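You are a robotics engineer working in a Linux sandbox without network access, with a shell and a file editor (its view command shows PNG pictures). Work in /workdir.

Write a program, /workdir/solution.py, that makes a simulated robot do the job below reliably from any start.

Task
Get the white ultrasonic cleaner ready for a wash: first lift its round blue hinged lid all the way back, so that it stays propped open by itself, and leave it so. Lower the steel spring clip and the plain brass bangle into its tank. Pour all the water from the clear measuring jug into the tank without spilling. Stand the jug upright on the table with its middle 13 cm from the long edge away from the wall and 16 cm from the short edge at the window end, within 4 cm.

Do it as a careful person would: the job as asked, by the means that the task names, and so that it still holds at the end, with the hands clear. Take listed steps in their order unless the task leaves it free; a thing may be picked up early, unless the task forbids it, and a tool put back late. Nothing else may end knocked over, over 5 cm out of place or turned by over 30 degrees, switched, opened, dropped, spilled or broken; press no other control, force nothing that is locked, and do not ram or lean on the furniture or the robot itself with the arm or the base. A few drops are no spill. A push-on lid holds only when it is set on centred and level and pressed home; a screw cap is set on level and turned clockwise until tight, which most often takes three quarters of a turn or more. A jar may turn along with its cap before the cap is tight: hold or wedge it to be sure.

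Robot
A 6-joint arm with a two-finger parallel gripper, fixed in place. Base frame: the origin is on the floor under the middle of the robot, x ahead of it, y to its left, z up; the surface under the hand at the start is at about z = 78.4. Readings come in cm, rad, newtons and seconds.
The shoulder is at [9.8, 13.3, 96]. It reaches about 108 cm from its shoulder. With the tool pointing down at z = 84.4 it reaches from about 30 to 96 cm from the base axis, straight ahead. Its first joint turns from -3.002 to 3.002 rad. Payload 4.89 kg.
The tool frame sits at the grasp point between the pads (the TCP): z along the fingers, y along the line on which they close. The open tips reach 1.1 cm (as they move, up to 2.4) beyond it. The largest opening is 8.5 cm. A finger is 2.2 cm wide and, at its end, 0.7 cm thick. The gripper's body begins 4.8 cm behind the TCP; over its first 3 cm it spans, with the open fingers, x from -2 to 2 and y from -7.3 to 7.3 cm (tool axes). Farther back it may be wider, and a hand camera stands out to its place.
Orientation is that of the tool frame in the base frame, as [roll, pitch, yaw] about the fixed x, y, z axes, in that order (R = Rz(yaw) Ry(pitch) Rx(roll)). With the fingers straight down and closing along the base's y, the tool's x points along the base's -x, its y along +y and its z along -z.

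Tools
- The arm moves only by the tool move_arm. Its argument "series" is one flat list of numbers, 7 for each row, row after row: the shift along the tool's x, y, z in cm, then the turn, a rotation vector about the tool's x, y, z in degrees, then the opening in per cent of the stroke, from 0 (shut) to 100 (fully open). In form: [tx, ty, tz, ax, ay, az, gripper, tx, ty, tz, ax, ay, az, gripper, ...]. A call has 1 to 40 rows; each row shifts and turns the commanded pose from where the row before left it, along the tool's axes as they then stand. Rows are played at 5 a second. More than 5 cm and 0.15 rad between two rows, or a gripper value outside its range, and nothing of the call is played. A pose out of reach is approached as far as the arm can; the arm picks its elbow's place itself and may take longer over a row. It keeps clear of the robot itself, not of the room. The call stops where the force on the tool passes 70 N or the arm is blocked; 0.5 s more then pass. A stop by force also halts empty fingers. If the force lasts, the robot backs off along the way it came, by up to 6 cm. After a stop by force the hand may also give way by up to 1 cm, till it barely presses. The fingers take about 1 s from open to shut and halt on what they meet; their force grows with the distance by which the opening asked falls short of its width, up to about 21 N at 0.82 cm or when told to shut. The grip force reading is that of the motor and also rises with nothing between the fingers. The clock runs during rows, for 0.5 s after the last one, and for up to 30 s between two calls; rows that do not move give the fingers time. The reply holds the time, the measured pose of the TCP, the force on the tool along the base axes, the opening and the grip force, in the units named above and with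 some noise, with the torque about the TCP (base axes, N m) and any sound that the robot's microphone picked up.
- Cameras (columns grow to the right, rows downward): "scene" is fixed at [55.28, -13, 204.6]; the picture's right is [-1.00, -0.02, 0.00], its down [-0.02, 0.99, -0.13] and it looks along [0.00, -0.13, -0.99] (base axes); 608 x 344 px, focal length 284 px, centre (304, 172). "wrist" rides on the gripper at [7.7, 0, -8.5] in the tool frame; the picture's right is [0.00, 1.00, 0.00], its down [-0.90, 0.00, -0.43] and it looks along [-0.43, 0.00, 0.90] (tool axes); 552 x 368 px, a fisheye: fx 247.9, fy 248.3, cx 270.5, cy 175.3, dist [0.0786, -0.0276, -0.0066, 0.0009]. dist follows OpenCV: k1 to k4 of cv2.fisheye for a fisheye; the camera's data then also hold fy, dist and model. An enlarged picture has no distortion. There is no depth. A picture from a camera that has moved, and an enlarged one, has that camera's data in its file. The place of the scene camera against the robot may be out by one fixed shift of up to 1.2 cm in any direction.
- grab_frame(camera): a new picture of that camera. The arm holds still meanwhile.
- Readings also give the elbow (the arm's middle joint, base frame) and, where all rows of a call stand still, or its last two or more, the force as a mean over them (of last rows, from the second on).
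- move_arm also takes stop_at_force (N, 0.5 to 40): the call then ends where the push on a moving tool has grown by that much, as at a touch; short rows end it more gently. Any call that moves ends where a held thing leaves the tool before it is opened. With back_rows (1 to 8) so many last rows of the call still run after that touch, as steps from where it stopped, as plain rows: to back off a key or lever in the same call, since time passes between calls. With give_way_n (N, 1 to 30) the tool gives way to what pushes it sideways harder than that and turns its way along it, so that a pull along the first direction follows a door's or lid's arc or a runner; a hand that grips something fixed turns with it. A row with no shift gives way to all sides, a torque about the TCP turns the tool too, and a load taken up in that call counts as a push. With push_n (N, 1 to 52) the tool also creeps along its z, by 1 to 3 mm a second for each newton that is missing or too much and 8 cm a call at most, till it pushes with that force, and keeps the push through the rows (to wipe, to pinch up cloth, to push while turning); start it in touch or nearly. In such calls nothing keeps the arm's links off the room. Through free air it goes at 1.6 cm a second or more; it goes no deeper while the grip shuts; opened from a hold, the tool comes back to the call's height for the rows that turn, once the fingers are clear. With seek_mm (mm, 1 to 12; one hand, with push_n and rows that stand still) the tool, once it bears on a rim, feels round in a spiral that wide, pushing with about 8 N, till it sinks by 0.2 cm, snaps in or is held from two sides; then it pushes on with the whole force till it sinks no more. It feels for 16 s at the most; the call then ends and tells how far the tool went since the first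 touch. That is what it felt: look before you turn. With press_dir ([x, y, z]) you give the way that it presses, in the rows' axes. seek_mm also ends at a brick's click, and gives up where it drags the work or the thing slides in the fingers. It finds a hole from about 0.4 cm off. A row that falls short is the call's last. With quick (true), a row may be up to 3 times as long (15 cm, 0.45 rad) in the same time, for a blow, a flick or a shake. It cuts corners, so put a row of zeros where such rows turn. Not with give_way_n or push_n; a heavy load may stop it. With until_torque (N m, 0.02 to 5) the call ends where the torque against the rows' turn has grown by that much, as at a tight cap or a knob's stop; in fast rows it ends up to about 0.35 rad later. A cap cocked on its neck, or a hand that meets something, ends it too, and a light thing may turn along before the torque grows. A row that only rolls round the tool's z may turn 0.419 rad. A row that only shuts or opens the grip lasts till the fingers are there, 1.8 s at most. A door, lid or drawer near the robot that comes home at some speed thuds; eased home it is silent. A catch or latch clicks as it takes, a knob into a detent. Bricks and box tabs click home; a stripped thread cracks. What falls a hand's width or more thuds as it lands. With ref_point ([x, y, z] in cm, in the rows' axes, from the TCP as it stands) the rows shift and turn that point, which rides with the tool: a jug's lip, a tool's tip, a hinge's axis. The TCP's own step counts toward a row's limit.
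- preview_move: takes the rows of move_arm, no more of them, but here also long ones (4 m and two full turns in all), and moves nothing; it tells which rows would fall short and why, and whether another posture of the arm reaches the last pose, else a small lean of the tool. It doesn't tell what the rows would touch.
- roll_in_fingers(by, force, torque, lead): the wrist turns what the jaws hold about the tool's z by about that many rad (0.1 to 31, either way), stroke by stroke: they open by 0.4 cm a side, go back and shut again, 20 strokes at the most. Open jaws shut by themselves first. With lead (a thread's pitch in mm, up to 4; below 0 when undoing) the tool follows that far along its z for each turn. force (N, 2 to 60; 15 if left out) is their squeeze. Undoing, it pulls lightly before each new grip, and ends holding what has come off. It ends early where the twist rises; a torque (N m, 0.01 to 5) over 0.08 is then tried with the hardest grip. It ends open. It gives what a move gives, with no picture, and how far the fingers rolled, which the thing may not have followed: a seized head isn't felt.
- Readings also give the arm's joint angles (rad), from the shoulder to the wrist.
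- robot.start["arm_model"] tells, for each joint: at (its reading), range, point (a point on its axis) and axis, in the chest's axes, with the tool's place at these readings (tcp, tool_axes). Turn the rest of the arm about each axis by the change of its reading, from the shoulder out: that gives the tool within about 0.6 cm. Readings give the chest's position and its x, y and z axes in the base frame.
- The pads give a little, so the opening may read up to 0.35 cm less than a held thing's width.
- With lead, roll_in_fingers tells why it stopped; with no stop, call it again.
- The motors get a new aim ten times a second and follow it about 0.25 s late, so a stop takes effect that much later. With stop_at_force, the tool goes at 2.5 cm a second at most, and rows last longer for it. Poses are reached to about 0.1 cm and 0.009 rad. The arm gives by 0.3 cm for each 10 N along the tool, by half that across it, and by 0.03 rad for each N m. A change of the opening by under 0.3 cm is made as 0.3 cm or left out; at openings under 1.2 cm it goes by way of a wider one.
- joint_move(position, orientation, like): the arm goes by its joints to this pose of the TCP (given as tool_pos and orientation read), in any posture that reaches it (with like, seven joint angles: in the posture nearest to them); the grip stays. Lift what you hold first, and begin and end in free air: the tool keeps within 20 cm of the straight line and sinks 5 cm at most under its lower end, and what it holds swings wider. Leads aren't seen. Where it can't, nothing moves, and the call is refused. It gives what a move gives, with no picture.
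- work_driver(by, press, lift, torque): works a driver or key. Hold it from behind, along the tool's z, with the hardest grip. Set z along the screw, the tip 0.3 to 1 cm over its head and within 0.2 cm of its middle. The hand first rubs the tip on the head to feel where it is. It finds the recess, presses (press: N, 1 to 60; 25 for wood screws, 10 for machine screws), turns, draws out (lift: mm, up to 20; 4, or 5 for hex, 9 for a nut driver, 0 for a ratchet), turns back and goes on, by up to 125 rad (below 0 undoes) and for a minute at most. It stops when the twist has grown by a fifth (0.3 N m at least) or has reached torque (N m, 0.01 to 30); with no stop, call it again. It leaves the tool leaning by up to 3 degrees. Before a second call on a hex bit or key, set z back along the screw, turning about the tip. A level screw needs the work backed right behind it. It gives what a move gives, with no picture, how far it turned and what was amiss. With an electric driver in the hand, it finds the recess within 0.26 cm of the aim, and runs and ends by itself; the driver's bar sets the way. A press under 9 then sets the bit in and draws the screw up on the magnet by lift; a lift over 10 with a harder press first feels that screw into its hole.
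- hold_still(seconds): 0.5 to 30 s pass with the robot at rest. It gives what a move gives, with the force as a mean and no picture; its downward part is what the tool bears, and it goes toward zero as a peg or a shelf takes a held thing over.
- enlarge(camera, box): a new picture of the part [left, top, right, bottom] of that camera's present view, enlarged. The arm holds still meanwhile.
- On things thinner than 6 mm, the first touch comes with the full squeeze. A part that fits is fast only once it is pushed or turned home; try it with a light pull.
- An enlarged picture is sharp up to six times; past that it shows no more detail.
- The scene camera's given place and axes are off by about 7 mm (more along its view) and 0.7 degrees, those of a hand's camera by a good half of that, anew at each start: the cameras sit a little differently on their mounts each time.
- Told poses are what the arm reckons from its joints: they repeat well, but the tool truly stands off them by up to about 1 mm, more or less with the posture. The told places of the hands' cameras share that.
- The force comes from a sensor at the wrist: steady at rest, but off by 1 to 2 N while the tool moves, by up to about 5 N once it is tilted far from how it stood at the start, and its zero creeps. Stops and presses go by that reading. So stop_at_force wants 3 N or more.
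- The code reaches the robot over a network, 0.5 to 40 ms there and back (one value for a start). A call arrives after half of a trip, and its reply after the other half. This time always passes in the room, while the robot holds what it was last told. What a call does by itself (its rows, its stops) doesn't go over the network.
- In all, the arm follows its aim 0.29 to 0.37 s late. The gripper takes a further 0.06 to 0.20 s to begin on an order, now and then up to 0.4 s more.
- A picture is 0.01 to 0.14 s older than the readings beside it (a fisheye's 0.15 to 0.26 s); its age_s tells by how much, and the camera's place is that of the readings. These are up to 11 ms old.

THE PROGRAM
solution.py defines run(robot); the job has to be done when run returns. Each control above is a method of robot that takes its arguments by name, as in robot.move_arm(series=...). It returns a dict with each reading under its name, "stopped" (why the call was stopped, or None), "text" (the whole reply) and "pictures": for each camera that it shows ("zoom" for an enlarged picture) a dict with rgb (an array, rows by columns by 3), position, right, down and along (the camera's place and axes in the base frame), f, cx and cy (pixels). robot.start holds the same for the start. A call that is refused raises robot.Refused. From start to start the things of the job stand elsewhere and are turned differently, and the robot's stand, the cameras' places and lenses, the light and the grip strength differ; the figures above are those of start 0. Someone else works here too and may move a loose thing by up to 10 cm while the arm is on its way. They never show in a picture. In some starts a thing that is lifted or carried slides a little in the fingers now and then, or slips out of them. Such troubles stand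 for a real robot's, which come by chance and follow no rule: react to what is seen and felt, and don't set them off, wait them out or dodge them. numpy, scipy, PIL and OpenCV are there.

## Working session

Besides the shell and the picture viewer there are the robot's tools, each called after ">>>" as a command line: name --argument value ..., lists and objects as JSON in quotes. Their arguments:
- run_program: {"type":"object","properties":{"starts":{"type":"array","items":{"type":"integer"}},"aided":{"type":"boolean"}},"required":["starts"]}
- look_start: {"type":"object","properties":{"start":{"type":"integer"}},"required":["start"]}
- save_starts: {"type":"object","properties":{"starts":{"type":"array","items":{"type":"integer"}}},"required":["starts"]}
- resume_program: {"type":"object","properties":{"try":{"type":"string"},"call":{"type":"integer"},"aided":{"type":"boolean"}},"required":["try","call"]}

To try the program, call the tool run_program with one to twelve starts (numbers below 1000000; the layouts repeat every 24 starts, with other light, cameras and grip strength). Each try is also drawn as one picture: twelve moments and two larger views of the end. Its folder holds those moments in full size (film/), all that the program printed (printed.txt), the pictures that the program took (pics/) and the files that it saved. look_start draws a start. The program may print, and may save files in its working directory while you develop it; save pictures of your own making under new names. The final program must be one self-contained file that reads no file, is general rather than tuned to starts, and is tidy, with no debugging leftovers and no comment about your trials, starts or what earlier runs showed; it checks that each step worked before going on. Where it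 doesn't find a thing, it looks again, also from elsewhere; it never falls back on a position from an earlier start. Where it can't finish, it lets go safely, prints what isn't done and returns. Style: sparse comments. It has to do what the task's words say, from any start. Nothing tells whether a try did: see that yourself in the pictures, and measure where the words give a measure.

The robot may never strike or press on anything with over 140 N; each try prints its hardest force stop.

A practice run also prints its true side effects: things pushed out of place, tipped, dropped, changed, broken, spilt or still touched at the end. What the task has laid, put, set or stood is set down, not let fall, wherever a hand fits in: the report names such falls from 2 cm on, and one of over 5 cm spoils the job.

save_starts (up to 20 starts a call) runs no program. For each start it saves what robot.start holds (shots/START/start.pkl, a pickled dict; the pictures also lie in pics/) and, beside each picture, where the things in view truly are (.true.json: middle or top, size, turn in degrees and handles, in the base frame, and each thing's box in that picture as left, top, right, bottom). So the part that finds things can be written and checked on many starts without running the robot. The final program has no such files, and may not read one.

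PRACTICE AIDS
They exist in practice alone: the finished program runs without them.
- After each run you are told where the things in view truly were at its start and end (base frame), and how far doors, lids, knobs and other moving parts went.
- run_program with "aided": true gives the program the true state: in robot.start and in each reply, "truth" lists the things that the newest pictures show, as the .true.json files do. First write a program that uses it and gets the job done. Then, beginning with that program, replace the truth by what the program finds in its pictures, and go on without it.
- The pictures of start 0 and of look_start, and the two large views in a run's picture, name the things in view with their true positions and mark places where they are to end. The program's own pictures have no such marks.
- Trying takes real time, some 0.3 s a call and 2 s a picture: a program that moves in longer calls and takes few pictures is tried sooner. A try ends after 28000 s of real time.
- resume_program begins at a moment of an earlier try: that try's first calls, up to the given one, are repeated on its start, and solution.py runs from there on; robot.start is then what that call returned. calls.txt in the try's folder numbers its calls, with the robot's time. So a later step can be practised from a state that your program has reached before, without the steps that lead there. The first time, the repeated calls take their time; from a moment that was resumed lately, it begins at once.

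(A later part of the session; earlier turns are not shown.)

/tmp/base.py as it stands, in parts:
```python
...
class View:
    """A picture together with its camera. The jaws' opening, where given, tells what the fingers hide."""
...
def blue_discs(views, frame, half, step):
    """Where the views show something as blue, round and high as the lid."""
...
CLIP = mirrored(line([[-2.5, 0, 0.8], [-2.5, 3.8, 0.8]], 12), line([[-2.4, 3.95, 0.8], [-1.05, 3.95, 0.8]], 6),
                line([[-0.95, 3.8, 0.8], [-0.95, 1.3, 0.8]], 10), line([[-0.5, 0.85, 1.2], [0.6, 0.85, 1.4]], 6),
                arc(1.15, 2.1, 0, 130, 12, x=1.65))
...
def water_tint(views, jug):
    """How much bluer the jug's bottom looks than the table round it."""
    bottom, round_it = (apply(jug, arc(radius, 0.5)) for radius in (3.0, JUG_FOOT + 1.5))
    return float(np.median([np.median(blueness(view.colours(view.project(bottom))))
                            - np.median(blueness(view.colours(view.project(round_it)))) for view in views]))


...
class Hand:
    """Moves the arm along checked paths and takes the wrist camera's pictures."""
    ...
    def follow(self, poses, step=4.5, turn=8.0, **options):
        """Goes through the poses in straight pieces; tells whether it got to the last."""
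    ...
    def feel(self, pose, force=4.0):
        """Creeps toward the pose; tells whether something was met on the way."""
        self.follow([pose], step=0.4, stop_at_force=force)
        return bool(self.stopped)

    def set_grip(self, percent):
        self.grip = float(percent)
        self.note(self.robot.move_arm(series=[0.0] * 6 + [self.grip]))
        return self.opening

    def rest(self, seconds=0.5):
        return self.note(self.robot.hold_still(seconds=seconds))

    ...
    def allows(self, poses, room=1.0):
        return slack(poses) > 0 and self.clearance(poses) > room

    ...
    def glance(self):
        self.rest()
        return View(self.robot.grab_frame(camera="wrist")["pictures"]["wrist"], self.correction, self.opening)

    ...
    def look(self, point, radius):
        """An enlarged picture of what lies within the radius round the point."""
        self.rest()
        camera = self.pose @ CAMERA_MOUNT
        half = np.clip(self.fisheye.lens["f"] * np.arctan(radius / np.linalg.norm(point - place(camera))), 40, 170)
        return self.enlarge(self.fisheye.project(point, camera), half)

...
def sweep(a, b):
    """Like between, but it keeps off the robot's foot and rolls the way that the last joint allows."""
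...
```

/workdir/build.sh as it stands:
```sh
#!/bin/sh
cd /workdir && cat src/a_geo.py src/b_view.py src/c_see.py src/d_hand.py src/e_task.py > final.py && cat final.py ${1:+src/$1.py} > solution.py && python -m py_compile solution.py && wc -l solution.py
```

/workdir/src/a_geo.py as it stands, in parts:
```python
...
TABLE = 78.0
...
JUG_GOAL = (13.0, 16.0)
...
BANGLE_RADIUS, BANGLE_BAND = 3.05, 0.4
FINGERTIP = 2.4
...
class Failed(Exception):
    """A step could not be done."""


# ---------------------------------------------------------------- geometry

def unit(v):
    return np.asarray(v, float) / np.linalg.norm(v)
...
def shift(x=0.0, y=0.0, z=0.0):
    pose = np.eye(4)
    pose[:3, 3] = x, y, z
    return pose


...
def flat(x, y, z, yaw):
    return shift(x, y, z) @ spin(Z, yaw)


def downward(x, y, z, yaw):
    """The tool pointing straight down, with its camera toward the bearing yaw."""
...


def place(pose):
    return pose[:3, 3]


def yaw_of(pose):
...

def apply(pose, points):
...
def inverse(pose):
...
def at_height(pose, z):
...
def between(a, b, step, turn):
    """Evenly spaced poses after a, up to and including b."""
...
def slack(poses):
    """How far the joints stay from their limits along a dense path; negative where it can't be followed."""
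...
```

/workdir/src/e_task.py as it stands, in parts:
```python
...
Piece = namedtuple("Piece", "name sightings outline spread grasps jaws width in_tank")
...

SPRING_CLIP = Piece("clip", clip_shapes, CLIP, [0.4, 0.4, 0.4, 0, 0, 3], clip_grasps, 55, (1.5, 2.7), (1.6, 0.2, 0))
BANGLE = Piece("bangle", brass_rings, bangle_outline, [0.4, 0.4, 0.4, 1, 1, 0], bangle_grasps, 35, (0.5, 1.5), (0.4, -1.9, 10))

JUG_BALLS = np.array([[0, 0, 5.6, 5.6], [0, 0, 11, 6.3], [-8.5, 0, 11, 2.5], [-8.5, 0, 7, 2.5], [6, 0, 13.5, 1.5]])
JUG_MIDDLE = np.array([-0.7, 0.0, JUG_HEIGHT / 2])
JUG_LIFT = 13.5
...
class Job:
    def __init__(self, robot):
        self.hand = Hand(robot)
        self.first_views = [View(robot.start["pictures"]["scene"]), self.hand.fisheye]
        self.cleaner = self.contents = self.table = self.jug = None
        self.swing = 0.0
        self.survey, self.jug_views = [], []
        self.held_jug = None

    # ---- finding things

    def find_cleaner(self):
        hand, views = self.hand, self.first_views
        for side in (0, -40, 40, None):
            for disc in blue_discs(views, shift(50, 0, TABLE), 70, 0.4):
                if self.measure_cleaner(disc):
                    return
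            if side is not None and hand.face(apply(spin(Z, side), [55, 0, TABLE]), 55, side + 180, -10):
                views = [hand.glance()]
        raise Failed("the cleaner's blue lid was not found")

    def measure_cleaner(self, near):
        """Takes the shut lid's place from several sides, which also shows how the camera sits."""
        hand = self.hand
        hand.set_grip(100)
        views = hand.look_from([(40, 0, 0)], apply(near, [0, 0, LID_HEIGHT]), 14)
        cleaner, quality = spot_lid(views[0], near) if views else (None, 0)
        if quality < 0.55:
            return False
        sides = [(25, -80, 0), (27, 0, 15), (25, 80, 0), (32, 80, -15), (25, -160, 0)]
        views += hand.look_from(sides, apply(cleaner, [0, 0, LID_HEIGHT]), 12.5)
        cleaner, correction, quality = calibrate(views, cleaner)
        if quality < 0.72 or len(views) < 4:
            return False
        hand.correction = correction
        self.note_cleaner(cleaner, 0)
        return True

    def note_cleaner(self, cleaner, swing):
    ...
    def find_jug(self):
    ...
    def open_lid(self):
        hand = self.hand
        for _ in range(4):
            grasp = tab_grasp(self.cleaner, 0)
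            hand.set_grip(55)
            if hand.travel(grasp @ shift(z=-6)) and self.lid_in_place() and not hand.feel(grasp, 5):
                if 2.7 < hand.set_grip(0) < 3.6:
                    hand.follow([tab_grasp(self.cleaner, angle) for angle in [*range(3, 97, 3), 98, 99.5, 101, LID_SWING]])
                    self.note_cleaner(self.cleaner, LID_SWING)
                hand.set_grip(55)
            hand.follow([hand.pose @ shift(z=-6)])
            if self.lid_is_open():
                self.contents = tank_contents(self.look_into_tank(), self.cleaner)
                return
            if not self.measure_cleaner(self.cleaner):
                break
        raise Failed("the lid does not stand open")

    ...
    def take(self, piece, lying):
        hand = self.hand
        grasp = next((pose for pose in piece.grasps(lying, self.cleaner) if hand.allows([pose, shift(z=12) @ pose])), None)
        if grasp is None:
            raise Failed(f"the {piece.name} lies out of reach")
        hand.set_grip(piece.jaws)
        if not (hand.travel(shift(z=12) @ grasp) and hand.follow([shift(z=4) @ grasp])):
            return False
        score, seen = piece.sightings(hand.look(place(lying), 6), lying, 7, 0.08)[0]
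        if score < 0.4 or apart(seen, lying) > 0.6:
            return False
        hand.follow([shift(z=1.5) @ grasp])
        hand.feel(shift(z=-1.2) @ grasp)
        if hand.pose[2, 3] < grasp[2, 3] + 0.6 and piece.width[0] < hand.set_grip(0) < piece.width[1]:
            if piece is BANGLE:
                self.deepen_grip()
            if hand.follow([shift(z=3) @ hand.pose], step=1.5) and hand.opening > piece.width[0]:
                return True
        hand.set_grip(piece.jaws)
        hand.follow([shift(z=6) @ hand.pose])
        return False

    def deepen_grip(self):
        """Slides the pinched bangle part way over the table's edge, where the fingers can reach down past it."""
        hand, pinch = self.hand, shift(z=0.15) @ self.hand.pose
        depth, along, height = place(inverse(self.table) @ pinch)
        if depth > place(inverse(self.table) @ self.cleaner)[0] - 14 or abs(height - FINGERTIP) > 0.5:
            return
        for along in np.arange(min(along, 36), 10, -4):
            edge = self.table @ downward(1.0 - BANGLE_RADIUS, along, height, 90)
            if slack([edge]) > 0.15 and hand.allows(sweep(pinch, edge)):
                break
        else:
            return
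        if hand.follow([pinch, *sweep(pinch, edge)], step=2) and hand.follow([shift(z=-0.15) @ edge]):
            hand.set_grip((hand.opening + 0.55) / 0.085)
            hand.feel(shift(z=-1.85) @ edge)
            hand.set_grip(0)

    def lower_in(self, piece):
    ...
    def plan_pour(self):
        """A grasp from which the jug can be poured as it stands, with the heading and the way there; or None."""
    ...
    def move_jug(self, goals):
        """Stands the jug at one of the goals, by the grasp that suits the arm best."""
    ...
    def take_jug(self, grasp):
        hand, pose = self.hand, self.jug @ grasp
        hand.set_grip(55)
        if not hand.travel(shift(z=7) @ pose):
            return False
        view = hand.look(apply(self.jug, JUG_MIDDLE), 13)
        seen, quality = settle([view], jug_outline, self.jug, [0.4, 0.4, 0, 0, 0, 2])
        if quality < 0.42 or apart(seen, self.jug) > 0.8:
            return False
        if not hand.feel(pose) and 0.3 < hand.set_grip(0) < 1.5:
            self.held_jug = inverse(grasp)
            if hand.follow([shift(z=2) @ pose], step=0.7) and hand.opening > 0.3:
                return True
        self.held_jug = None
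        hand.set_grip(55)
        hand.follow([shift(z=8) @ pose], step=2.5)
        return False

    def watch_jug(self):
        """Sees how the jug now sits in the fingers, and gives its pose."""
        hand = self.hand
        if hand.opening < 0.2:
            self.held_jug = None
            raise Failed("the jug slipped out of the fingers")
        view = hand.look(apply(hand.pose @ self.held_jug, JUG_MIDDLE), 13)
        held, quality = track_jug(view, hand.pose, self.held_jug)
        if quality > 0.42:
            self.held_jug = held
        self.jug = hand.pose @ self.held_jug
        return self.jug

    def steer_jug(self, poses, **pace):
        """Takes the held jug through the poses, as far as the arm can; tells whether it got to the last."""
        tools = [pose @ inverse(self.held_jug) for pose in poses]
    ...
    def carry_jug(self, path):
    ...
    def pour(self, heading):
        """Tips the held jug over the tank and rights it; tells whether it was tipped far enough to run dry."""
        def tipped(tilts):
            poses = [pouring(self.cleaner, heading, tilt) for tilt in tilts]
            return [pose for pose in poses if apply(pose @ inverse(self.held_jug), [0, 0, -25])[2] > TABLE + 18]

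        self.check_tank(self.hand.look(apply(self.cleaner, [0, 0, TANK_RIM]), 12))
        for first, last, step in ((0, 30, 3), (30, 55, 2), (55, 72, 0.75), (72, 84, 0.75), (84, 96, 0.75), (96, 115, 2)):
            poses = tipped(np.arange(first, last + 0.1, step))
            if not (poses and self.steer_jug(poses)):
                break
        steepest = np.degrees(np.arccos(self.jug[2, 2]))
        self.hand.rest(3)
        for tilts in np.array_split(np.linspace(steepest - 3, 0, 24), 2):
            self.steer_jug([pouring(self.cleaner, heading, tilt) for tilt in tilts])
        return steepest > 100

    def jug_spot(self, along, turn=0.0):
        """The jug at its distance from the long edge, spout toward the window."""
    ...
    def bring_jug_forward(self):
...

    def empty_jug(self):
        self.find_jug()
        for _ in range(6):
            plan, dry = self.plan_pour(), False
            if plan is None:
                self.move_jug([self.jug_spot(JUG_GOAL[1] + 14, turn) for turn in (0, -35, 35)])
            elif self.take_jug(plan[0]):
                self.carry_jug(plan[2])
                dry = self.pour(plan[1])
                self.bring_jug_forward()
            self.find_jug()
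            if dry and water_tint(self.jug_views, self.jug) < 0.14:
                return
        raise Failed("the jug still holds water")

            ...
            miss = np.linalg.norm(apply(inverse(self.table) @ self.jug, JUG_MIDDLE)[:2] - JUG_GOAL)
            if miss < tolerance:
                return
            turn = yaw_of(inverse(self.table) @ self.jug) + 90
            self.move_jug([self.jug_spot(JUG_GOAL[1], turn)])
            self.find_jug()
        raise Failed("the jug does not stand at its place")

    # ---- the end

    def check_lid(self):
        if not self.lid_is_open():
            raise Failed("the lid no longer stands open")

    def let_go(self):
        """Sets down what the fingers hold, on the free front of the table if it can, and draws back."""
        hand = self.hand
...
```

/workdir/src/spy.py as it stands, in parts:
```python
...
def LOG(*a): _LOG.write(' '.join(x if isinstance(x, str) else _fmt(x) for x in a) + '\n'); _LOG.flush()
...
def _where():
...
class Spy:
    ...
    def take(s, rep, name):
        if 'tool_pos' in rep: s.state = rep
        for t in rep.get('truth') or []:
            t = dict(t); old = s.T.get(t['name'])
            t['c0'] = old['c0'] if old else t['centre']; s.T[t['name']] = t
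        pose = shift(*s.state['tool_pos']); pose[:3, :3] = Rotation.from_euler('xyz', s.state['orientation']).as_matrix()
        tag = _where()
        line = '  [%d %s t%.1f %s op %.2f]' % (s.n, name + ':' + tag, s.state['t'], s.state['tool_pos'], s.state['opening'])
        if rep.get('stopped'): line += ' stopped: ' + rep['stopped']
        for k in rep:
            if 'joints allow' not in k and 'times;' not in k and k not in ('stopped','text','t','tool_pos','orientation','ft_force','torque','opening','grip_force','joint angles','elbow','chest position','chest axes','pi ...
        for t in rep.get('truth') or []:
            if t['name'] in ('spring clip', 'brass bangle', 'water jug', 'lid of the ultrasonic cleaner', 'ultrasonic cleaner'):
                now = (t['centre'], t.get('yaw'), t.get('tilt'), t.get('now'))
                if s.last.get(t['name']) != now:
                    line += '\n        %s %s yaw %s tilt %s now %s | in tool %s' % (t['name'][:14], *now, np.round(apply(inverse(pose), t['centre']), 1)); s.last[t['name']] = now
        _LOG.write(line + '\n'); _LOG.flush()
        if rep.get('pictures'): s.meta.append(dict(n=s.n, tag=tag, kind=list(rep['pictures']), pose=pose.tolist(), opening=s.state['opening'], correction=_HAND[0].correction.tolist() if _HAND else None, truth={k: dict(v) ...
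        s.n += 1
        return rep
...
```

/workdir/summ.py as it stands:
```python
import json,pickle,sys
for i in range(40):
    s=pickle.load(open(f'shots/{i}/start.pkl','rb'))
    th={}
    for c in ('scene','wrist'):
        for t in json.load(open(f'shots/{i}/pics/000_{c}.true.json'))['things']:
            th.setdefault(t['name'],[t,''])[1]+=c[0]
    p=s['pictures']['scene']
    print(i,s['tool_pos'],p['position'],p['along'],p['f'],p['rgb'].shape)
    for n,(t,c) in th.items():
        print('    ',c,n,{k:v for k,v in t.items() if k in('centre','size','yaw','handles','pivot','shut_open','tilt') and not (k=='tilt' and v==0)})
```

```bash
cd /workdir; python - <<'E'
import re
p='src/e_task.py'; s=open(p).read()
def rep(a,b,n=1):
    global s
    assert s.count(a)==n,(a,s.count(a)); s=s.replace(a,b)
rep('''SPRING_CLIP = Piece("clip", clip_shapes, CLIP, [0.4, 0.4, 0.4, 0, 0, 3], clip_grasps, 55, (1.5, 2.7), (1.6, 0.2, 0))
BANGLE = Piece("bangle", brass_rings, bangle_outline, [0.4, 0.4, 0.4, 1, 1, 0], bangle_grasps, 35, (0.5, 1.5), (0.4, -1.9, 10))
''','''SPRING_CLIP = Piece("clip", clip_shapes, CLIP, [0.4, 0.4, 0.4, 0, 0, 3],
                    clip_grasps, jaws=55, width=(1.5, 2.7), in_tank=(1.6, 0.2, 0))
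BANGLE = Piece("bangle", brass_rings, bangle_outline, [0.4, 0.4, 0.4, 1, 1, 0],
               bangle_grasps, jaws=35, width=(0.5, 1.5), in_tank=(0.4, -2.5, 11))
''')
rep('''            if hand.follow([shift(z=3) @ hand.pose], step=1.5) and hand.opening > piece.width[0]:
                return True
''','''            lifted = shift(z=3) @ hand.pose
            from_edge = self.table[:3, 0] * max(0, 8 - place(inverse(self.table) @ lifted)[0])
            if hand.follow([lifted, shift(*from_edge) @ lifted], step=1.5) and hand.opening > piece.width[0]:
                return True
''')
rep('''        """Slides the pinched bangle part way over the table's edge, where the fingers can reach down past it."""
        hand, pinch = self.hand, shift(z=0.15) @ self.hand.pose
        depth, along, height = place(inverse(self.table) @ pinch)
        if depth > place(inverse(self.table) @ self.cleaner)[0] - 14 or abs(height - FINGERTIP) > 0.5:
            return
        for along in np.arange(min(along, 36), 10, -4):
            edge = self.table @ downward(1.0 - BANGLE_RADIUS, along, height, 90)
            if slack([edge]) > 0.15 and hand.allows(sweep(pinch, edge)):
                break
        else:
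            return
        if hand.follow([pinch, *sweep(pinch, edge)], step=2) and hand.follow([shift(z=-0.15) @ edge]):
            hand.set_grip((hand.opening + 0.55) / 0.085)
            hand.feel(shift(z=-1.85) @ edge)
            hand.set_grip(0)
''','''        """Lays the pinched bangle part way over the table's edge, where the fingers can reach down past it."""
        hand, skim = self.hand, shift(z=0.7)
        pinch = hand.pose
        depth, along, height = place(inverse(self.table) @ pinch)
        if depth > place(inverse(self.table) @ self.cleaner)[0] - 14 or abs(height - FINGERTIP) > 0.5:
            return
        for along in np.arange(min(along, 36), 10, -4):
            edge = self.table @ downward(1.0 - BANGLE_RADIUS, along, height, 90)
            way = sweep(skim @ pinch, skim @ edge)
            if slack([edge]) > 0.15 and hand.allows(way):
                break
        else:
            return
        if hand.follow([skim @ pinch]) and hand.follow(way, step=2):
            hand.feel(edge)
            hand.set_grip((hand.opening + 0.55) / 0.085)
            hand.feel(shift(z=-1.6) @ edge)
            hand.set_grip(0)
''')
rep('''        if hand.opening < 0.2:
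            self.held_jug = None
            raise Failed("the jug slipped out of the fingers")
''','''        self.jug = hand.pose @ self.held_jug
        if hand.opening < 0.2:
            self.held_jug = None
            raise Slipped("the jug slipped out of the fingers")
''')
rep('''        view = hand.look(apply(hand.pose @ self.held_jug, JUG_MIDDLE), 13)
''','''        view = hand.look(apply(self.jug, JUG_MIDDLE), 13)
''')
rep('''        """Sees how the jug now sits in the fingers, and gives its pose."""''','''        """Sees how the jug now sits in the fingers."""''')
rep('''        self.jug = hand.pose @ self.held_jug
        return self.jug
''','''        self.jug = hand.pose @ self.held_jug
''')
a=s.index('    def empty_jug(self):'); b=s.index('    # ---- the end')
s=s[:a]+'''    def with_jug(self, action):
        """Does something with the jug and then finds it again, also if it has slipped out on the way."""
        try:
            action()
        except Slipped:
            print("The jug slipped out of the fingers" + ("." if self.poured else "; water may have been spilled."))
            self.hand.follow([at_height(self.hand.pose, max(self.hand.pose[2, 3], TABLE + 25))])
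            self.jug = flat(*place(self.jug)[:2], TABLE, yaw_of(self.jug))
        self.find_jug()

    def pour_or_turn(self):
        """Pours the jug if it stands well for that; otherwise stands it so that it does."""
        plan = self.plan_pour()
        if plan is None:
            self.move_jug([self.jug_spot(JUG_GOAL[1] + 14, turn) for turn in (0, -35, 35)])
        elif self.take_jug(plan[0]):
            self.carry_jug(plan[2])
            self.pour(plan[1])
            self.bring_jug_forward()

    def empty_jug(self):
        self.find_jug()
        for _ in range(6):
            self.with_jug(self.pour_or_turn)
            if self.poured and water_tint(self.jug_views, self.jug) < 0.14:
                return
        raise Failed("the jug still holds water")

    def stand_jug(self):
        for tolerance in (1.8, 1.8, 2.5, 2.5):
            if self.jug_miss() < tolerance:
                return
            turn = yaw_of(inverse(self.table) @ self.jug) + 90
            self.with_jug(lambda: self.move_jug([self.jug_spot(JUG_GOAL[1], turn + more) for more in (0, 45, -45)]))
        if self.jug_miss() > 3.5:
            raise Failed("the jug does not stand at its place")

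    def jug_miss(self):
        return np.linalg.norm(apply(inverse(self.table) @ self.jug, JUG_MIDDLE)[:2] - JUG_GOAL)

'''+s[b:]
rep('''        """Tips the held jug over the tank and rights it; tells whether it was tipped far enough to run dry."""''','''        """Tips the held jug over the tank, far enough to run dry if the arm can, and rights it."""''')
rep('''        self.hand.rest(3)
''','''        self.poured = steepest > 100
        self.hand.rest(3)
''')
rep('''        return steepest > 100
''','')
rep('''        self.held_jug = None

    # ---- finding''','''        self.held_jug, self.poured = None, False

    # ---- finding''')
rep('''        self.first_views = [View(robot.start["pictures"]["scene"]), self.hand.fisheye]
''','''        self.overview = [View(robot.start["pictures"]["scene"]), self.hand.fisheye]
''')
rep('''        hand, views = self.hand, self.first_views
        for side in (0, -40, 40, None):
            for disc in blue_discs(views, shift(50, 0, TABLE), 70, 0.4):''','''        hand = self.hand
        for side in (0, -40, 40, None):
            for disc in blue_discs(self.overview, shift(50, 0, TABLE), 70, 0.4):''')
rep('''                views = [hand.glance()]
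''','''                self.overview = [hand.glance()]
''')
rep('''            if not self.measure_cleaner(self.cleaner):
                break
''','''            if not self.measure_cleaner(self.cleaner):
                self.find_cleaner()
''')
open(p,'w').write(s)
p='src/a_geo.py'; s=open(p).read()
rep('''    """A step could not be done."""
''','''    """A step could not be done."""


class Slipped(Failed):
    """The fingers lost the jug."""
''')
open(p,'w').write(s)
E
cat > src/fault_only.py <<'E'


import os as _os
_SC = SCENARIOS
for _k in range(len(_SC)):
    try: _os.mkdir('/tmp/claim/%d' % _k); break
    except FileExistsError: pass
_S = _SC[_k]; LOG('SCENARIO', str(_S)); print('SCENARIO', _S)
_done = []
def _nth(key, n):
    _done.append(key); return _done.count(key) == n
_f2 = Hand.follow
def _ffollow(self, poses, step=4.5, turn=8.0, **k):
    for i, s in enumerate(_S):
        if s[0] == 'drop' and _where() == s[1] and self.grip == 0 and _nth(i, s[2]):
            path = [self.pose]
            for pose in poses: path += between(path[-1], pose, 0.5, 3)
            part = path[1:][:max(1, int(s[3] * 2))]
            _f2(self, part[3::4] + part[-1:], step, turn)
            LOG('DROP', self.pose)
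            self.set_grip(45); self.follow([shift(z=s[4]) @ self.pose]) if len(s) > 4 else None; self.set_grip(0); self.stopped = 'the held thing left the tool'
            return False
    return _f2(self, poses, step, turn, **k)
Hand.follow = _ffollow
def _moved(name):
    fn = getattr(Job, name)
    def _w(self, *a, **k):
        r = fn(self, *a, **k)
        for i, s in enumerate(_S):
            if s[0] == 'move' and s[1] == name and _nth(i, s[2]):
                d = shift(*self.table[:3, :3] @ [*s[4], 0]); LOG('MOVE', str(s))
                if s[3] == 'result': r = d @ r
                elif s[3] == 'jug': self.jug = d @ self.jug
                elif s[3] == 'cleaner': self.note_cleaner(d @ self.cleaner, self.swing)
        return r
    setattr(Job, name, _w)
for _n in {s[1] for s in _S if s[0] == 'move'}: _moved(_n)
E
cat > fault.sh <<'E'
#!/bin/sh
cd /workdir; rm -rf /tmp/claim; mkdir /tmp/claim; chmod 777 /tmp/claim
( cat src/spy.py; echo "SCENARIOS = $1"; cat src/fault_only.py ) > src/fault.py; ./build.sh fault
E
chmod +x fault.sh
sed -i "s/'times;' not in k and/'times;' not in k and 'stop' not in k[:5] and/" src/spy.py
./fault.sh "[[('drop','lower_in:clip',1,4),('drop','lower_in:bangle',1,5),('drop','steer_jug',1,0.5,6)], [('move','find_table',1,'cleaner',(-7,7)),('move','locate_piece',1,'result',(7,-7)),('move','locate_piece',3,'result',(-3,-9)),('move','find_jug',1,'jug',(-7,7))], [('drop','lower_in:clip',1,25),('move','take',3,'cleaner',(0,-9)),('drop','set_jug_down',1,7)], [('move','find_jug',2,'jug',(4,7)),('drop','lower_in:bangle',1,22),('move','open_lid',1,'cleaner',(-6,6))]]"
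```

```text
1396 solution.py
```

>>> run_program --starts '[40,41,43,50]' --aided true

```text
start 40: the program ran to its end; ended at 509 s after 300 calls; force stops 0; side effects: none; picture: runs/029_start40/film.png
truly, at the start (base frame, cm): lid of the ultrasonic cleaner middle [65.0, 31.1, 89.0], turned to -0.0 degrees (shut 0.0, open 102.0); spring clip middle [38.2, 75.6, 78.8], turned -45.0 degrees; ultrasonic cleaner middle [64.1, 30.1, 83.3], turned -45.0 degrees; brass bangle middle [29.6, 12.2, 78.4], turned -142.0 degrees; water jug middle [88.2, 9.1, 85.2], turned 136.0 degrees; work table middle [30.0, 65.4, 39.0], turned -45.0 degrees; lid middle [67.5, 12.4, 87.4], turned -45.0 degrees; start key of the ultrasonic cleaner middle [58.2, 24.3, 83.1], slid to -0.0 (shut 0.0, open 0.2)
truly, at the end (base frame, cm): lid of the ultrasonic cleaner middle [71.8, 37.9, 97.2], turned to 101.1 degrees (shut 0.0, open 102.0); ultrasonic cleaner middle [64.1, 30.1, 83.3], turned -45.0 degrees; water jug middle [60.5, -6.6, 85.2], turned 129.0 degrees; work table middle [30.0, 65.4, 39.0], turned -45.0 degrees; lid middle [67.5, 12.4, 87.4], turned -45.0 degrees; start key of the ultrasonic cleaner middle [58.2, 24.3, 83.1], slid to -0.0 (shut 0.0, open 0.2); jar of wooden beads middle [67.5, 12.4, 82.9], turned -45.0 degrees; lid middle [74.2, 5.7, 87.4], turned -45.0 degrees; bead scale tare button middle [45.5, 32.8, 80.3], slid to -0.0 (shut 0.0, open 0.2); jar of turquoise glass beads middle [74.2, 5.7, 82.9], turned -45.0 degrees; bead scale middle [47.7, 42.8, 79.3], turned -45.0 degrees
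truly, parts that move: lid of the ultrasonic cleaner turns from 0 (shut) to 102 (open) degrees: -0 at the start, -0 to 102 on the way, 101.1 at the end; start key of the ultrasonic cleaner slides from 0 (shut) to 2 (open) mm: -0 at the start, -0 to -0 on the way, -0 at the end; bead scale tare button slides from 0 (shut) to 2 (open) mm: -0 at the start, -0 to -0 on the way, -0 at the end; tray of the UV lamp slides from 0 (shut) to 92 (open) mm: 0 at the start, 0 to 0 on the way, 0 at the end; start key of the UV lamp slides from 0 (shut) to 2 (open) mm: -0 at the start, -0 to -0 on the way, -0 at the end; jaw of the spring clip turns from 0 (shut) to 32 (open) degrees: -0 at the start, -0 to -0 on the way, -0 at the end; desk lamp switch slides from 0 (shut) to 2 (open) mm: -0 at the start, -0 to -0 on the way, -0 at the end
SCENARIO [('drop', 'lower_in:clip', 1, 4), ('drop', 'lower_in:bangle', 1, 5), ('drop', 'steer_jug', 1, 0.5, 6)]
The jug slipped out of the fingers; water may have been spilled.
Done: the lid stands open, the clip, the bangle and the water are in the tank, and the jug is at its place.

start 41: the program ran to its end; ended at 342 s after 211 calls; force stops 0; side effects: bangle on the floor; bangle was dropped, not set down; picture: runs/029_start41/film.png
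truly, at the start (base frame, cm): lid of the ultrasonic cleaner middle [65.0, 31.1, 89.0], turned to -0.0 degrees (shut 0.0, open 102.0); spring clip middle [38.2, 75.6, 78.8], turned -45.0 degrees; ultrasonic cleaner middle [64.1, 30.1, 83.3], turned -45.0 degrees; brass bangle middle [41.5, 4.2, 78.4], turned -86.0 degrees; water jug middle [93.3, 14.1, 85.2], turned -165.0 degrees; work table middle [30.0, 65.4, 39.0], turned -45.0 degrees
truly, at the end (base frame, cm): lid of the ultrasonic cleaner middle [71.9, 38.0, 97.2], turned to 101.4 degrees (shut 0.0, open 102.0); ultrasonic cleaner middle [64.1, 30.1, 83.3], turned -45.0 degrees; brass bangle middle [64.5, -85.1, 3.3], turned -87.0 degrees; water jug middle [93.3, 14.1, 85.2], turned -165.0 degrees; work table middle [30.0, 65.4, 39.0], turned -45.0 degrees; lid middle [74.2, 5.7, 87.4], turned -45.0 degrees; lid middle [67.5, 12.4, 87.4], turned -45.0 degrees; jar of turquoise glass beads middle [74.2, 5.7, 82.9], turned -45.0 degrees; weighing cup middle [81.0, -1.0, 81.8], turned -45.0 degrees; jar of wooden beads middle [67.5, 12.4, 82.9], turned -45.0 degrees; start key of the ultrasonic cleaner middle [58.2, 24.3, 83.1], slid to -0.0 (shut 0.0, open 0.2); jaw of the spring clip middle [64.1, 30.6, 83.7], turned to -0.0 degrees (shut 0.0, open 32.0)
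truly, parts that move: lid of the ultrasonic cleaner turns from 0 (shut) to 102 (open) degrees: -0 at the start, -0 to 102 on the way, 101.4 at the end; bead scale tare button slides from 0 (shut) to 2 (open) mm: -0 at the start, -0 to -0 on the way, -0 at the end; start key of the ultrasonic cleaner slides from 0 (shut) to 2 (open) mm: -0 at the start, -0 to -0 on the way, -0 at the end; tray of the UV lamp slides from 0 (shut) to 92 (open) mm: 0 at the start, 0 to 0 on the way, 0 at the end; start key of the UV lamp slides from 0 (shut) to 2 (open) mm: -0 at the start, -0 to -0 on the way, -0 at the end; jaw of the spring clip turns from 0 (shut) to 32 (open) degrees: -0 at the start, -0 to -0 on the way, -0 at the end
SCENARIO [('move', 'find_jug', 2, 'jug', (4, 7)), ('drop', 'lower_in:bangle', 1, 22), ('move', 'open_lid', 1, 'cleaner', (-6, 6))]
Stopped: the bangle was not found. Not done: lowering the bangle into the tank, pouring the water, standing the jug at its place, seeing that the lid stays open.

start 43: the program ran to its end; ended at 356 s after 208 calls; force stops 0; side effects: none; picture: runs/029_start43/film.png
truly, at the start (base frame, cm): lid of the ultrasonic cleaner middle [68.5, 27.5, 89.0], turned to -0.0 degrees (shut 0.0, open 102.0); spring clip middle [41.8, 72.0, 78.8], turned -45.0 degrees; ultrasonic cleaner middle [67.6, 26.6, 83.3], turned -45.0 degrees; brass bangle middle [41.8, 22.9, 78.4], turned 47.0 degrees; water jug middle [86.9, 14.6, 85.2], turned 122.0 degrees; work table middle [33.6, 61.9, 39.0], turned -45.0 degrees
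truly, at the end (base frame, cm): lid of the ultrasonic cleaner middle [75.4, 34.6, 97.2], turned to 101.5 degrees (shut 0.0, open 102.0); ultrasonic cleaner middle [67.7, 26.6, 83.3], turned -44.0 degrees; water jug middle [86.9, 14.6, 85.2], turned 122.0 degrees; work table middle [33.6, 61.9, 39.0], turned -45.0 degrees; lid middle [77.8, 2.2, 87.4], turned -45.0 degrees; lid middle [71.1, 8.9, 87.4], turned -45.0 degrees; jar of turquoise glass beads middle [77.8, 2.2, 82.9], turned -45.0 degrees; jar of wooden beads middle [71.1, 8.9, 82.9], turned -45.0 degrees; weighing cup middle [84.5, -4.6, 81.8], turned -45.0 degrees; start key of the ultrasonic cleaner middle [61.9, 20.7, 83.1], slid to -0.0 (shut 0.0, open 0.2)
truly, parts that move: lid of the ultrasonic cleaner turns from 0 (shut) to 102 (open) degrees: -0 at the start, -0 to 102 on the way, 101.5 at the end; start key of the ultrasonic cleaner slides from 0 (shut) to 2 (open) mm: -0 at the start, -0 to -0 on the way, -0 at the end; bead scale tare button slides from 0 (shut) to 2 (open) mm: -0 at the start, -0 to -0 on the way, -0 at the end; tray of the UV lamp slides from 0 (shut) to 92 (open) mm: 0 at the start, 0 to 0 on the way, 0 at the end; start key of the UV lamp slides from 0 (shut) to 2 (open) mm: -0 at the start, -0 to -0 on the way, -0 at the end; jaw of the spring clip turns from 0 (shut) to 32 (open) degrees: -0 at the start, -0 to -0 on the way, -0 at the end; desk lamp switch slides from 0 (shut) to 2 (open) mm: -0 at the start, -0 to -0 on the way, -0 at the end
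SCENARIO [('move', 'find_table', 1, 'cleaner', (-7, 7)), ('move', 'locate_piece', 1, 'result', (7, -7)), ('move', 'locate_piece', 3, 'result', (-3, -9)), ('move', 'find_jug', 1, 'jug', (-7, 7))]
Stopped: the jug stands out of reach. Not done: pouring the water, standing the jug at its place, seeing that the lid stays open.

start 50: the program ran to its end; ended at 602 s after 334 calls; force stops 1, the hardest at 70 N; side effects: none; picture: runs/029_start50/film.png
truly, at the start (base frame, cm): lid of the ultrasonic cleaner middle [62.9, -29.0, 89.0], turned to -0.0 degrees (shut 0.0, open 102.0); ultrasonic cleaner middle [61.6, -29.0, 83.3], turned -90.0 degrees; brass bangle middle [41.2, -36.4, 78.4], turned 118.0 degrees; water jug middle [68.0, -58.1, 85.2], turned 24.0 degrees; work table middle [62.5, 20.0, 39.0], turned -90.0 degrees
truly, at the end (base frame, cm): lid of the ultrasonic cleaner middle [72.8, -29.0, 97.2], turned to 102.0 degrees (shut 0.0, open 102.0); spring clip middle [62.7, -29.1, 83.9], turned 78.0 degrees; ultrasonic cleaner middle [61.6, -29.0, 83.3], turned -90.0 degrees; brass bangle middle [33.8, -28.8, 78.4], turned -61.0 degrees; water jug middle [68.0, -58.1, 85.2], turned 24.0 degrees; work table middle [62.5, 20.0, 39.0], turned -90.0 degrees; lid middle [51.5, -44.0, 87.4], turned -90.0 degrees; start key of the ultrasonic cleaner middle [53.3, -29.0, 83.1], slid to -0.0 (shut 0.0, open 0.2); jar of wooden beads middle [51.5, -44.0, 82.9], turned -90.0 degrees; bead scale tare button middle [50.4, -14.0, 80.3], slid to -0.0 (shut 0.0, open 0.2); lid middle [51.5, -53.5, 87.4], turned -90.0 degrees; jar of turquoise glass beads middle [51.5, -53.5, 82.9], turned -90.0 degrees; bead scale middle [59.0,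 -8.5, 79.3], turned -90.0 degrees; weighing cup middle [51.5, -63.0, 81.8], turned -90.0 degrees
truly, parts that move: lid of the ultrasonic cleaner turns from 0 (shut) to 102 (open) degrees: -0 at the start, -0 to 102 on the way, 102 at the end; start key of the ultrasonic cleaner slides from 0 (shut) to 2 (open) mm: -0 at the start, -0 to -0 on the way, -0 at the end; bead scale tare button slides from 0 (shut) to 2 (open) mm: -0 at the start, -0 to -0 on the way, -0 at the end; tray of the UV lamp slides from 0 (shut) to 92 (open) mm: 0 at the start, 0 to 0 on the way, 0 at the end; start key of the UV lamp slides from 0 (shut) to 2 (open) mm: -0 at the start, -0 to -0 on the way, -0 at the end; jaw of the spring clip turns from 0 (shut) to 32 (open) degrees: -0 at the start, -0 to -0 on the way, -0 at the end
SCENARIO [('drop', 'lower_in:clip', 1, 25), ('move', 'take', 3, 'cleaner', (0, -9)), ('drop', 'set_jug_down', 1, 7)]
Stopped: the bangle could not be brought into the tank. Not done: lowering the bangle into the tank, pouring the water, standing the jug at its place, seeing that the lid stays open.
```

```bash
cd /workdir; cat > dev/lg.sh <<'E'
#!/bin/sh
# lg.sh run from to : compact log
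awk -v a=$2 -v b=$3 '/^  \[[0-9]+ /{n=substr($1,2)+0} n>=a&&n<=b' runs/$1/log.txt | grep -v "hold_still\|enlarge\|lid of the ult\|ultrasonic cle" | sed 's/stopped: stopped in row \([0-9]*\): the force on the tool \([a-z]*\).*/STOP \2/; s/move_arm://; s/ now None//; s/^ *//' | cut -c1-125
E
chmod +x dev/lg.sh; grep -n "DROP\|MOVE" runs/029_start50/log.txt; dev/lg.sh 029_start50 90 200
```

```text
123:DROP <71.48 9.71 94.98 y173.7 t180>
249:MOVE ('move', 'take', 3, 'cleaner', (0, -9))
[90 take:clip t166.1 [77.08, 20.68, 80.76] op 4.72] STOP changed
[91 take:clip t168.1 [77.11, 20.67, 81.01] op 2.31]
[92 take:clip t169.4 [77.13, 20.68, 83.79] op 2.31]
spring clip [75.5, 21.4, 81.6] yaw -90.0 tilt 1 | in tool [1.8 0.4 2.2]
=take @put_in:clip True
[93 lower_in:clip t172.6 [71.48, 9.71, 94.98] op 2.31]
spring clip [69.8, 10.2, 92.8] yaw -84.0 tilt 1 | in tool [1.7 0.3 2.2]
DROP <71.48 9.71 94.98 y173.7 t180>
[94 lower_in:clip t173.8 [71.48, 9.72, 94.98] op 3.81]
spring clip [77.4, 19.7, 81.5] yaw -44.0 tilt 141 | in tool [-4.8 10.6 13.5]
[95 lower_in:clip t175.3 [71.48, 9.72, 94.98] op 0.00]
spring clip [77.0, 21.7, 79.9] yaw -52.0 tilt 160 | in tool [-4.1 12.6 15. ]
!! travel @lower_in:clip <61.92 -9.02 95.00 y179.9 t180> the held thing left the tool
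=lower_in @put_in:clip False
[96 look_into_tank t176.1 [71.48, 9.72, 94.98] op 0.00]
[97 look_into_tank t178.1 [71.48, 9.72, 94.99] op 8.50]
[98 look_into_tank t181.8 [61.05, -29.09, 105.12] op 8.50]
spot_tank @check_tank (<62.91 -29.02 78.00 y-0.1 t0> 0.88)
clip_shapes @tank_holds:clip ((0.25 <56.18 -34.37 82.70 y-156.1 t0>) (0.24 <58.50 -36.85 82.70 y-120.1 t0>))
=tank_holds @put_in:clip False
[101 locate_piece:clip t184.3 [61.06, -29.06, 105.12] op 8.50]
[102 locate_piece:clip t187.8 [67.07, 11.94, 100.59] op 8.50]
[105 locate_piece:clip t192.2 [67.85, 6.36, 100.75] op 8.50]
clip_shapes @locate_piece:clip ((0.37 <65.78 11.52 78.30 y0.0 t0>) (0.35 <67.58 9.72 78.30 y90.0 t0>))
clip_shapes @locate_piece:clip ((0.53 <77.08 21.42 78.30 y-132.0 t0>) (0.47 <67.68 10.12 78.30 y96.0 t0>))
[108 look_over_table t196.4 [67.85, 6.37, 100.75] op 8.50]
[109 look_over_table t201.9 [52.06, -55.67, 112.76] op 8.50]
[113 look_over_table t205.4 [51.92, -31.55, 113.67] op 8.50]
[117 look_over_table t209.3 [51.89, -2.56, 113.68] op 8.50]
[121 look_over_table t213.2 [51.83, 26.5, 113.73] op 8.50]
[125 look_over_table t217.1 [52.06, 55.44, 113.79] op 8.50]
[129 locate_piece:clip t248.9 [52.05, 55.44, 113.79] op 8.50]
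[130 locate_piece:clip t253.4 [72.99, 22.76, 100.55] op 8.50]
[133 locate_piece:clip t257.9 [74.64, 17.2, 100.72] op 8.50]
clip_shapes @locate_piece:clip ((0.64 <77.21 21.17 78.30 y-132.0 t0>) (0.36 <69.71 22.97 78.30 y180.0 t0>))
clip_shapes @locate_piece:clip ((0.61 <77.11 21.37 78.30 y-132.0 t0>) (0.37 <69.01 22.67 78.30 y0.0 t0>))
settle @locate_piece:clip (<76.99 21.19 78.46 y-131.3 t0> 0.66) moved 0.04
[136 take:clip t262.8 [74.63, 17.21, 100.73] op 4.72]
[137 take:clip t270.1 [75.92, 20.05, 92.89] op 4.72]
[138 take:clip t271.1 [76.0, 19.97, 84.89] op 4.72]
clip_shapes @take:clip ((0.77 <76.82 21.13 78.46 y-131.3 t0>) (0.24 <77.10 18.65 78.46 y144.7 t0>))
[141 take:clip t273.5 [75.93, 19.99, 82.29] op 4.72]
[142 take:clip t275.3 [75.94, 19.98, 80.76] op 4.72] STOP changed
[143 take:clip t276.9 [75.95, 20.0, 81.0] op 2.31]
[144 take:clip t278.1 [75.92, 19.97, 83.75] op 2.31]
spring clip [77.0, 21.7, 82.7] yaw -53.0 tilt 160 | in tool [ 2.  -0.3  1.1]
=take @put_in:clip True
[145 lower_in:clip t285.0 [61.92, -8.88, 95.0] op 2.31]
spring clip [59.9, -9.2, 93.9] yaw 79.0 tilt 160 | in tool [ 2.  -0.3  1.1]
[146 lower_in:clip t287.2 [64.51, -28.85, 95.12] op 2.31]
spring clip [62.5, -29.2, 94.0] yaw 79.0 tilt 159 | in tool [ 2.  -0.4  1.1]
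spot_tank @check_tank (<62.98 -29.03 78.00 y-0.1 t0> 0.85)
[149 lower_in:clip t289.3 [64.59, -28.8, 90.95] op 2.31]
spring clip [62.6, -29.1, 89.8] yaw 79.0 tilt 159 | in tool [ 2.  -0.3  1.2]
[150 lower_in:clip t293.3 [64.65, -28.84, 84.98] op 2.31] STOP changed
spring clip [62.6, -29.2, 83.9] yaw 79.0 tilt 160 | in tool [ 2.  -0.4  1.1]
[151 lower_in:clip t294.1 [64.62, -28.84, 85.13] op 2.31]
spring clip [62.6, -29.1, 84.1] yaw 79.0 tilt 160 | in tool [ 2.  -0.3  1. ]
[152 lower_in:clip t295.2 [64.63, -28.84, 85.14] op 3.18]
spring clip [62.7, -29.1, 83.9] yaw 78.0 tilt 160 | in tool [ 1.9 -0.3  1.2]
[153 lower_in:clip t296.6 [64.57, -28.79, 95.02] op 3.18]
=lower_in @put_in:clip True
[154 look_into_tank t297.4 [64.57, -28.8, 94.99] op 3.18]
[155 look_into_tank t299.1 [64.57, -28.8, 94.99] op 8.47]
[156 look_into_tank t300.9 [61.02, -28.97, 105.16] op 8.47]
spot_tank @check_tank (<62.90 -28.99 78.00 y-0.1 t0> 0.89)
clip_shapes @tank_holds:clip ((0.73 <62.98 -28.75 82.70 y-0.1 t0>) (0.30 <59.62 -28.75 82.70 y179.9 t0>))
=tank_holds @put_in:clip True
[159 locate_piece:bangle t304.0 [61.02, -28.97, 105.15] op 8.47]
[160 locate_piece:bangle t307.7 [40.35, -31.37, 100.66] op 8.47]
[163 locate_piece:bangle t312.1 [36.27, -35.24, 100.69] op 8.47]
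brass_rings @locate_piece:bangle ((1.00 <41.36 -36.25 78.30 y0.0 t0>) (0.45 <55.16 -50.75 78.30 y0.0 t0>))
brass_rings @locate_piece:bangle ((1.00 <41.06 -36.25 78.30 y0.0 t0>) (0.28 <58.76 -47.15 78.30 y0.0 t0>))
settle @locate_piece:bangle (<41.34 -36.58 77.72 y0.0 t3> 0.66) moved 0.22
[166 take:bangle t315.0 [36.27, -35.23, 100.69] op 3.01]
[167 take:bangle t318.8 [38.24, -36.56, 92.48] op 3.01]
[168 take:bangle t319.9 [38.3, -36.58, 84.32] op 3.01]
brass_rings @take:bangle ((1.00 <41.26 -36.34 78.01 y0.0 t3>) (0.16 <46.22 -39.37 77.75 y0.0 t3>))
[171 take:bangle t321.7 [38.27, -36.58, 81.88] op 3.01]
[172 take:bangle t323.5 [38.28, -36.57, 80.41] op 3.01] STOP changed
[173 take:bangle t324.9 [38.28, -36.59, 80.5] op 1.12]
brass bangle [41.2, -36.6, 78.4] yaw 114.0 tilt 0 | in tool [-0.   2.9  2.1]
[174 deepen_grip t325.7 [38.27, -36.55, 81.05] op 1.12]
brass bangle [41.2, -36.6, 79.0] yaw 114.0 tilt 0 | in tool [-0.1  2.9  2. ]
[175 deepen_grip t328.8 [17.87, -36.59, 81.21] op 1.12]
brass bangle [20.8, -36.6, 79.2] yaw 114.0 tilt 1 | in tool [-0.   2.9  2. ]
[176 deepen_grip t329.8 [17.87, -36.6, 80.52] op 1.12]
brass bangle [20.8, -36.6, 78.5] yaw 114.0 tilt 1 | in tool [-0.   2.9  2. ]
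[177 deepen_grip t331.2 [17.87, -36.6, 80.52] op 1.71]
brass bangle [20.8, -36.6, 78.4] yaw 114.0 tilt 0 | in tool [-0.   2.9  2.1]
[178 deepen_grip t332.9 [17.82, -36.61, 79.45] op 1.68] STOP changed
[179 deepen_grip t334.1 [17.96, -36.57, 79.46] op 1.08]
brass bangle [20.9, -36.6, 78.4] yaw 114.0 tilt 0 | in tool [-0.   2.9  1.1]
[180 take:bangle t336.5 [27.92, -36.62, 82.45] op 1.08]
brass bangle [30.9, -36.7, 81.4] yaw 114.0 tilt 0 | in tool [-0.1  3.   1.1]
=take @put_in:bangle True
MOVE ('move', 'take', 3, 'cleaner', (0, -9))
[181 lower_in:bangle t341.2 [63.38, -40.5, 94.86] op 1.08]
brass bangle [63.5, -37.8, 93.2] yaw -156.0 tilt 11 | in tool [-0.1  3.   1.1]
brass bangle [63.5, -37.8, 93.2] yaw -157.0 tilt 11 | in tool [-0.1  3.   1.1]
spot_tank @check_tank (<62.50 -29.35 78.00 y-0.1 t0> 0.35)
=lower_in @put_in:bangle False
[184 let_go t345.5 [33.89, -31.81, 86.12] op 0.94]
brass bangle [33.9, -28.9, 85.0] yaw -146.0 tilt 1 | in tool [-0.   2.9  1.1]
[185 let_go t349.2 [33.91, -31.89, 80.51] op 0.94] STOP passed
brass bangle [33.9, -29.0, 79.4] yaw -146.0 tilt 1 | in tool [0.  2.9 1.1]
[186 let_go t350.7 [33.9, -31.86, 80.46] op 3.85]
brass bangle [34.0, -29.0, 78.4] yaw -145.0 tilt 0 | in tool [-0.1  2.9  2.1]
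[187 let_go t352.1 [33.9, -31.82, 88.49] op 3.85]
=let_go @put_in:bangle None
[188 locate_piece:bangle t353.5 [33.91, -31.82, 88.5] op 8.47]
[189 locate_piece:bangle t357.8 [33.39, -26.94, 100.72] op 8.47]
[192 locate_piece:bangle t362.2 [29.05, -30.68, 100.7] op 8.47]
brass_rings @locate_piece:bangle ((1.00 <33.90 -28.82 78.30 y0.0 t0>) (0.10 <28.20 -28.92 78.30 y0.0 t0>))
brass_rings @locate_piece:bangle ((1.00 <33.90 -28.92 78.30 y0.0 t0>) (0.13 <51.30 -43.92 78.30 y0.0 t0>))
settle @locate_piece:bangle (<33.72 -29.10 77.90 y-0.0 t2> 0.68) moved 0.30
[195 take:bangle t365.1 [29.05, -30.67, 100.7] op 2.97]
[196 take:bangle t369.0 [30.68, -29.05, 92.42] op 2.97]
[197 take:bangle t370.0 [30.67, -29.21, 84.36] op 2.97]
brass_rings @take:bangle ((1.00 <34.04 -28.94 78.01 y-0.0 t2>) (0.19 <38.60 -32.46 78.02 y-0.0 t2>))
[200 take:bangle t371.9 [30.64, -29.07, 81.91] op 2.97]
```

```bash
cd /workdir; grep -n "MOVE\|DROP\|=\|!!\|spot_lid\|calibrate\|spot_tank\|lid_swing" runs/029_start43/log.txt | grep -v "^[0-9]*:  \[" | cut -c1-110; echo; grep -n "MOVE\|DROP\|=\|!!\|spot_tank" runs/029_start41/log.txt | grep -v "^[0-9]*:  \[" | cut -c1-110 | head -30; python dev/summ.py '029_start40'
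```

```text
12:    spot_lid @measure_cleaner (<68.64 28.08 78.00 y44.9 t0> 0.79)
28:    calibrate @measure_cleaner (<68.56 27.55 78.00 y45.1 t0> <-0.28 0.06 -0.19 y-0.2 t1> 0.84)
29:    =measure_cleaner @find_cleaner True
50:MOVE ('move', 'find_table', 1, 'cleaner', (-7, 7))
56:    =lid_in_place @open_lid False
62:    spot_tank @check_tank (<68.38 27.45 78.00 y45.1 t0> 0.77)
63:    lid_swing @lid_is_open (1 0.84)
67:    spot_tank @check_tank (<68.41 27.45 78.00 y45.1 t0> 0.75)
68:    lid_swing @lid_is_open (1 0.84)
69:    =lid_is_open @open_lid False
74:    spot_lid @measure_cleaner (<68.55 27.54 78.00 y45.0 t0> 0.80)
90:    calibrate @measure_cleaner (<68.56 27.56 78.00 y45.2 t0> <-0.29 0.06 -0.19 y-0.3 t0> 0.84)
91:    =measure_cleaner @open_lid True
97:    =lid_in_place @open_lid True
111:    spot_tank @check_tank (<68.54 27.39 78.00 y45.2 t0> 0.87)
112:    lid_swing @lid_is_open (102 0.59)
113:    =lid_is_open @open_lid True
119:    spot_tank @check_tank (<68.59 27.53 78.00 y45.2 t0> 0.88)
151:MOVE ('move', 'locate_piece', 1, 'result', (7, -7))
158:    =take @put_in:clip False
181:    =take @put_in:clip True
188:    spot_tank @check_tank (<68.68 27.57 78.00 y45.2 t0> 0.83)
199:    =lower_in @put_in:clip True
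205:    spot_tank @check_tank (<68.60 27.52 78.00 y45.2 t0> 0.87)
207:    =tank_holds @put_in:clip True
218:MOVE ('move', 'locate_piece', 3, 'result', (-3, -9))
225:    =take @put_in:bangle False
259:    =take @put_in:bangle True
264:    spot_tank @check_tank (<68.68 27.53 78.00 y45.2 t0> 0.82)
278:    =lower_in @put_in:bangle True
284:    spot_tank @check_tank (<68.64 27.56 78.00 y45.2 t0> 0.89)
286:    =tank_holds @put_in:bangle True
298:MOVE ('move', 'find_jug', 1, 'jug', (-7, 7))
301:    =let_go @ None

29:    =measure_cleaner @find_cleaner True
55:    =lid_in_place @open_lid True
69:    spot_tank @check_tank (<64.91 31.04 78.00 y45.1 t0> 0.89)
71:    =lid_is_open @open_lid True
77:    spot_tank @check_tank (<65.01 31.14 78.00 y45.1 t0> 0.88)
78:MOVE ('move', 'open_lid', 1, 'cleaner', (-6, 6))
121:    =take @put_in:clip True
128:    spot_tank @check_tank (<64.94 31.18 78.00 y45.1 t0> 0.61)
139:    =lower_in @put_in:clip True
145:    spot_tank @check_tank (<65.03 31.14 78.00 y45.1 t0> 0.87)
147:    =tank_holds @put_in:clip True
180:    =take @put_in:bangle True
183:DROP <50.25 5.61 95.04 y154.9 t178>
188:!! travel @lower_in:bangle <67.08 29.66 95.00 y-134.9 t169> the held thing left the tool
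189:    =lower_in @put_in:bangle False
197:    spot_tank @check_tank (<65.06 31.13 78.00 y45.1 t0> 0.88)
199:    =tank_holds @put_in:bangle False
279:    =let_go @ None
029_start40 SCENARIO [('drop', 'lower_in:clip', 1, 4), ('drop', 'lower_in:bangle', | corner x2 u@36 0.10 v 0.23 | jug [13.2 17.5] t0 | grip  rel 84.94,85.82 tint 0.08 ch  takes 4/2
       !! travel @lower_in:clip <50.16 44.62 95.00 y-135.0 t180> the held thing left the tool
       !! travel @lower_in:bangle <67.06 29.70 95.00 y-135.0 t169> the held thing left the tool
       =lower_in @put_in:clip False
       =tank_holds @put_in:clip False
       =lower_in @put_in:bangle False
       =tank_holds @put_in:bangle False
```

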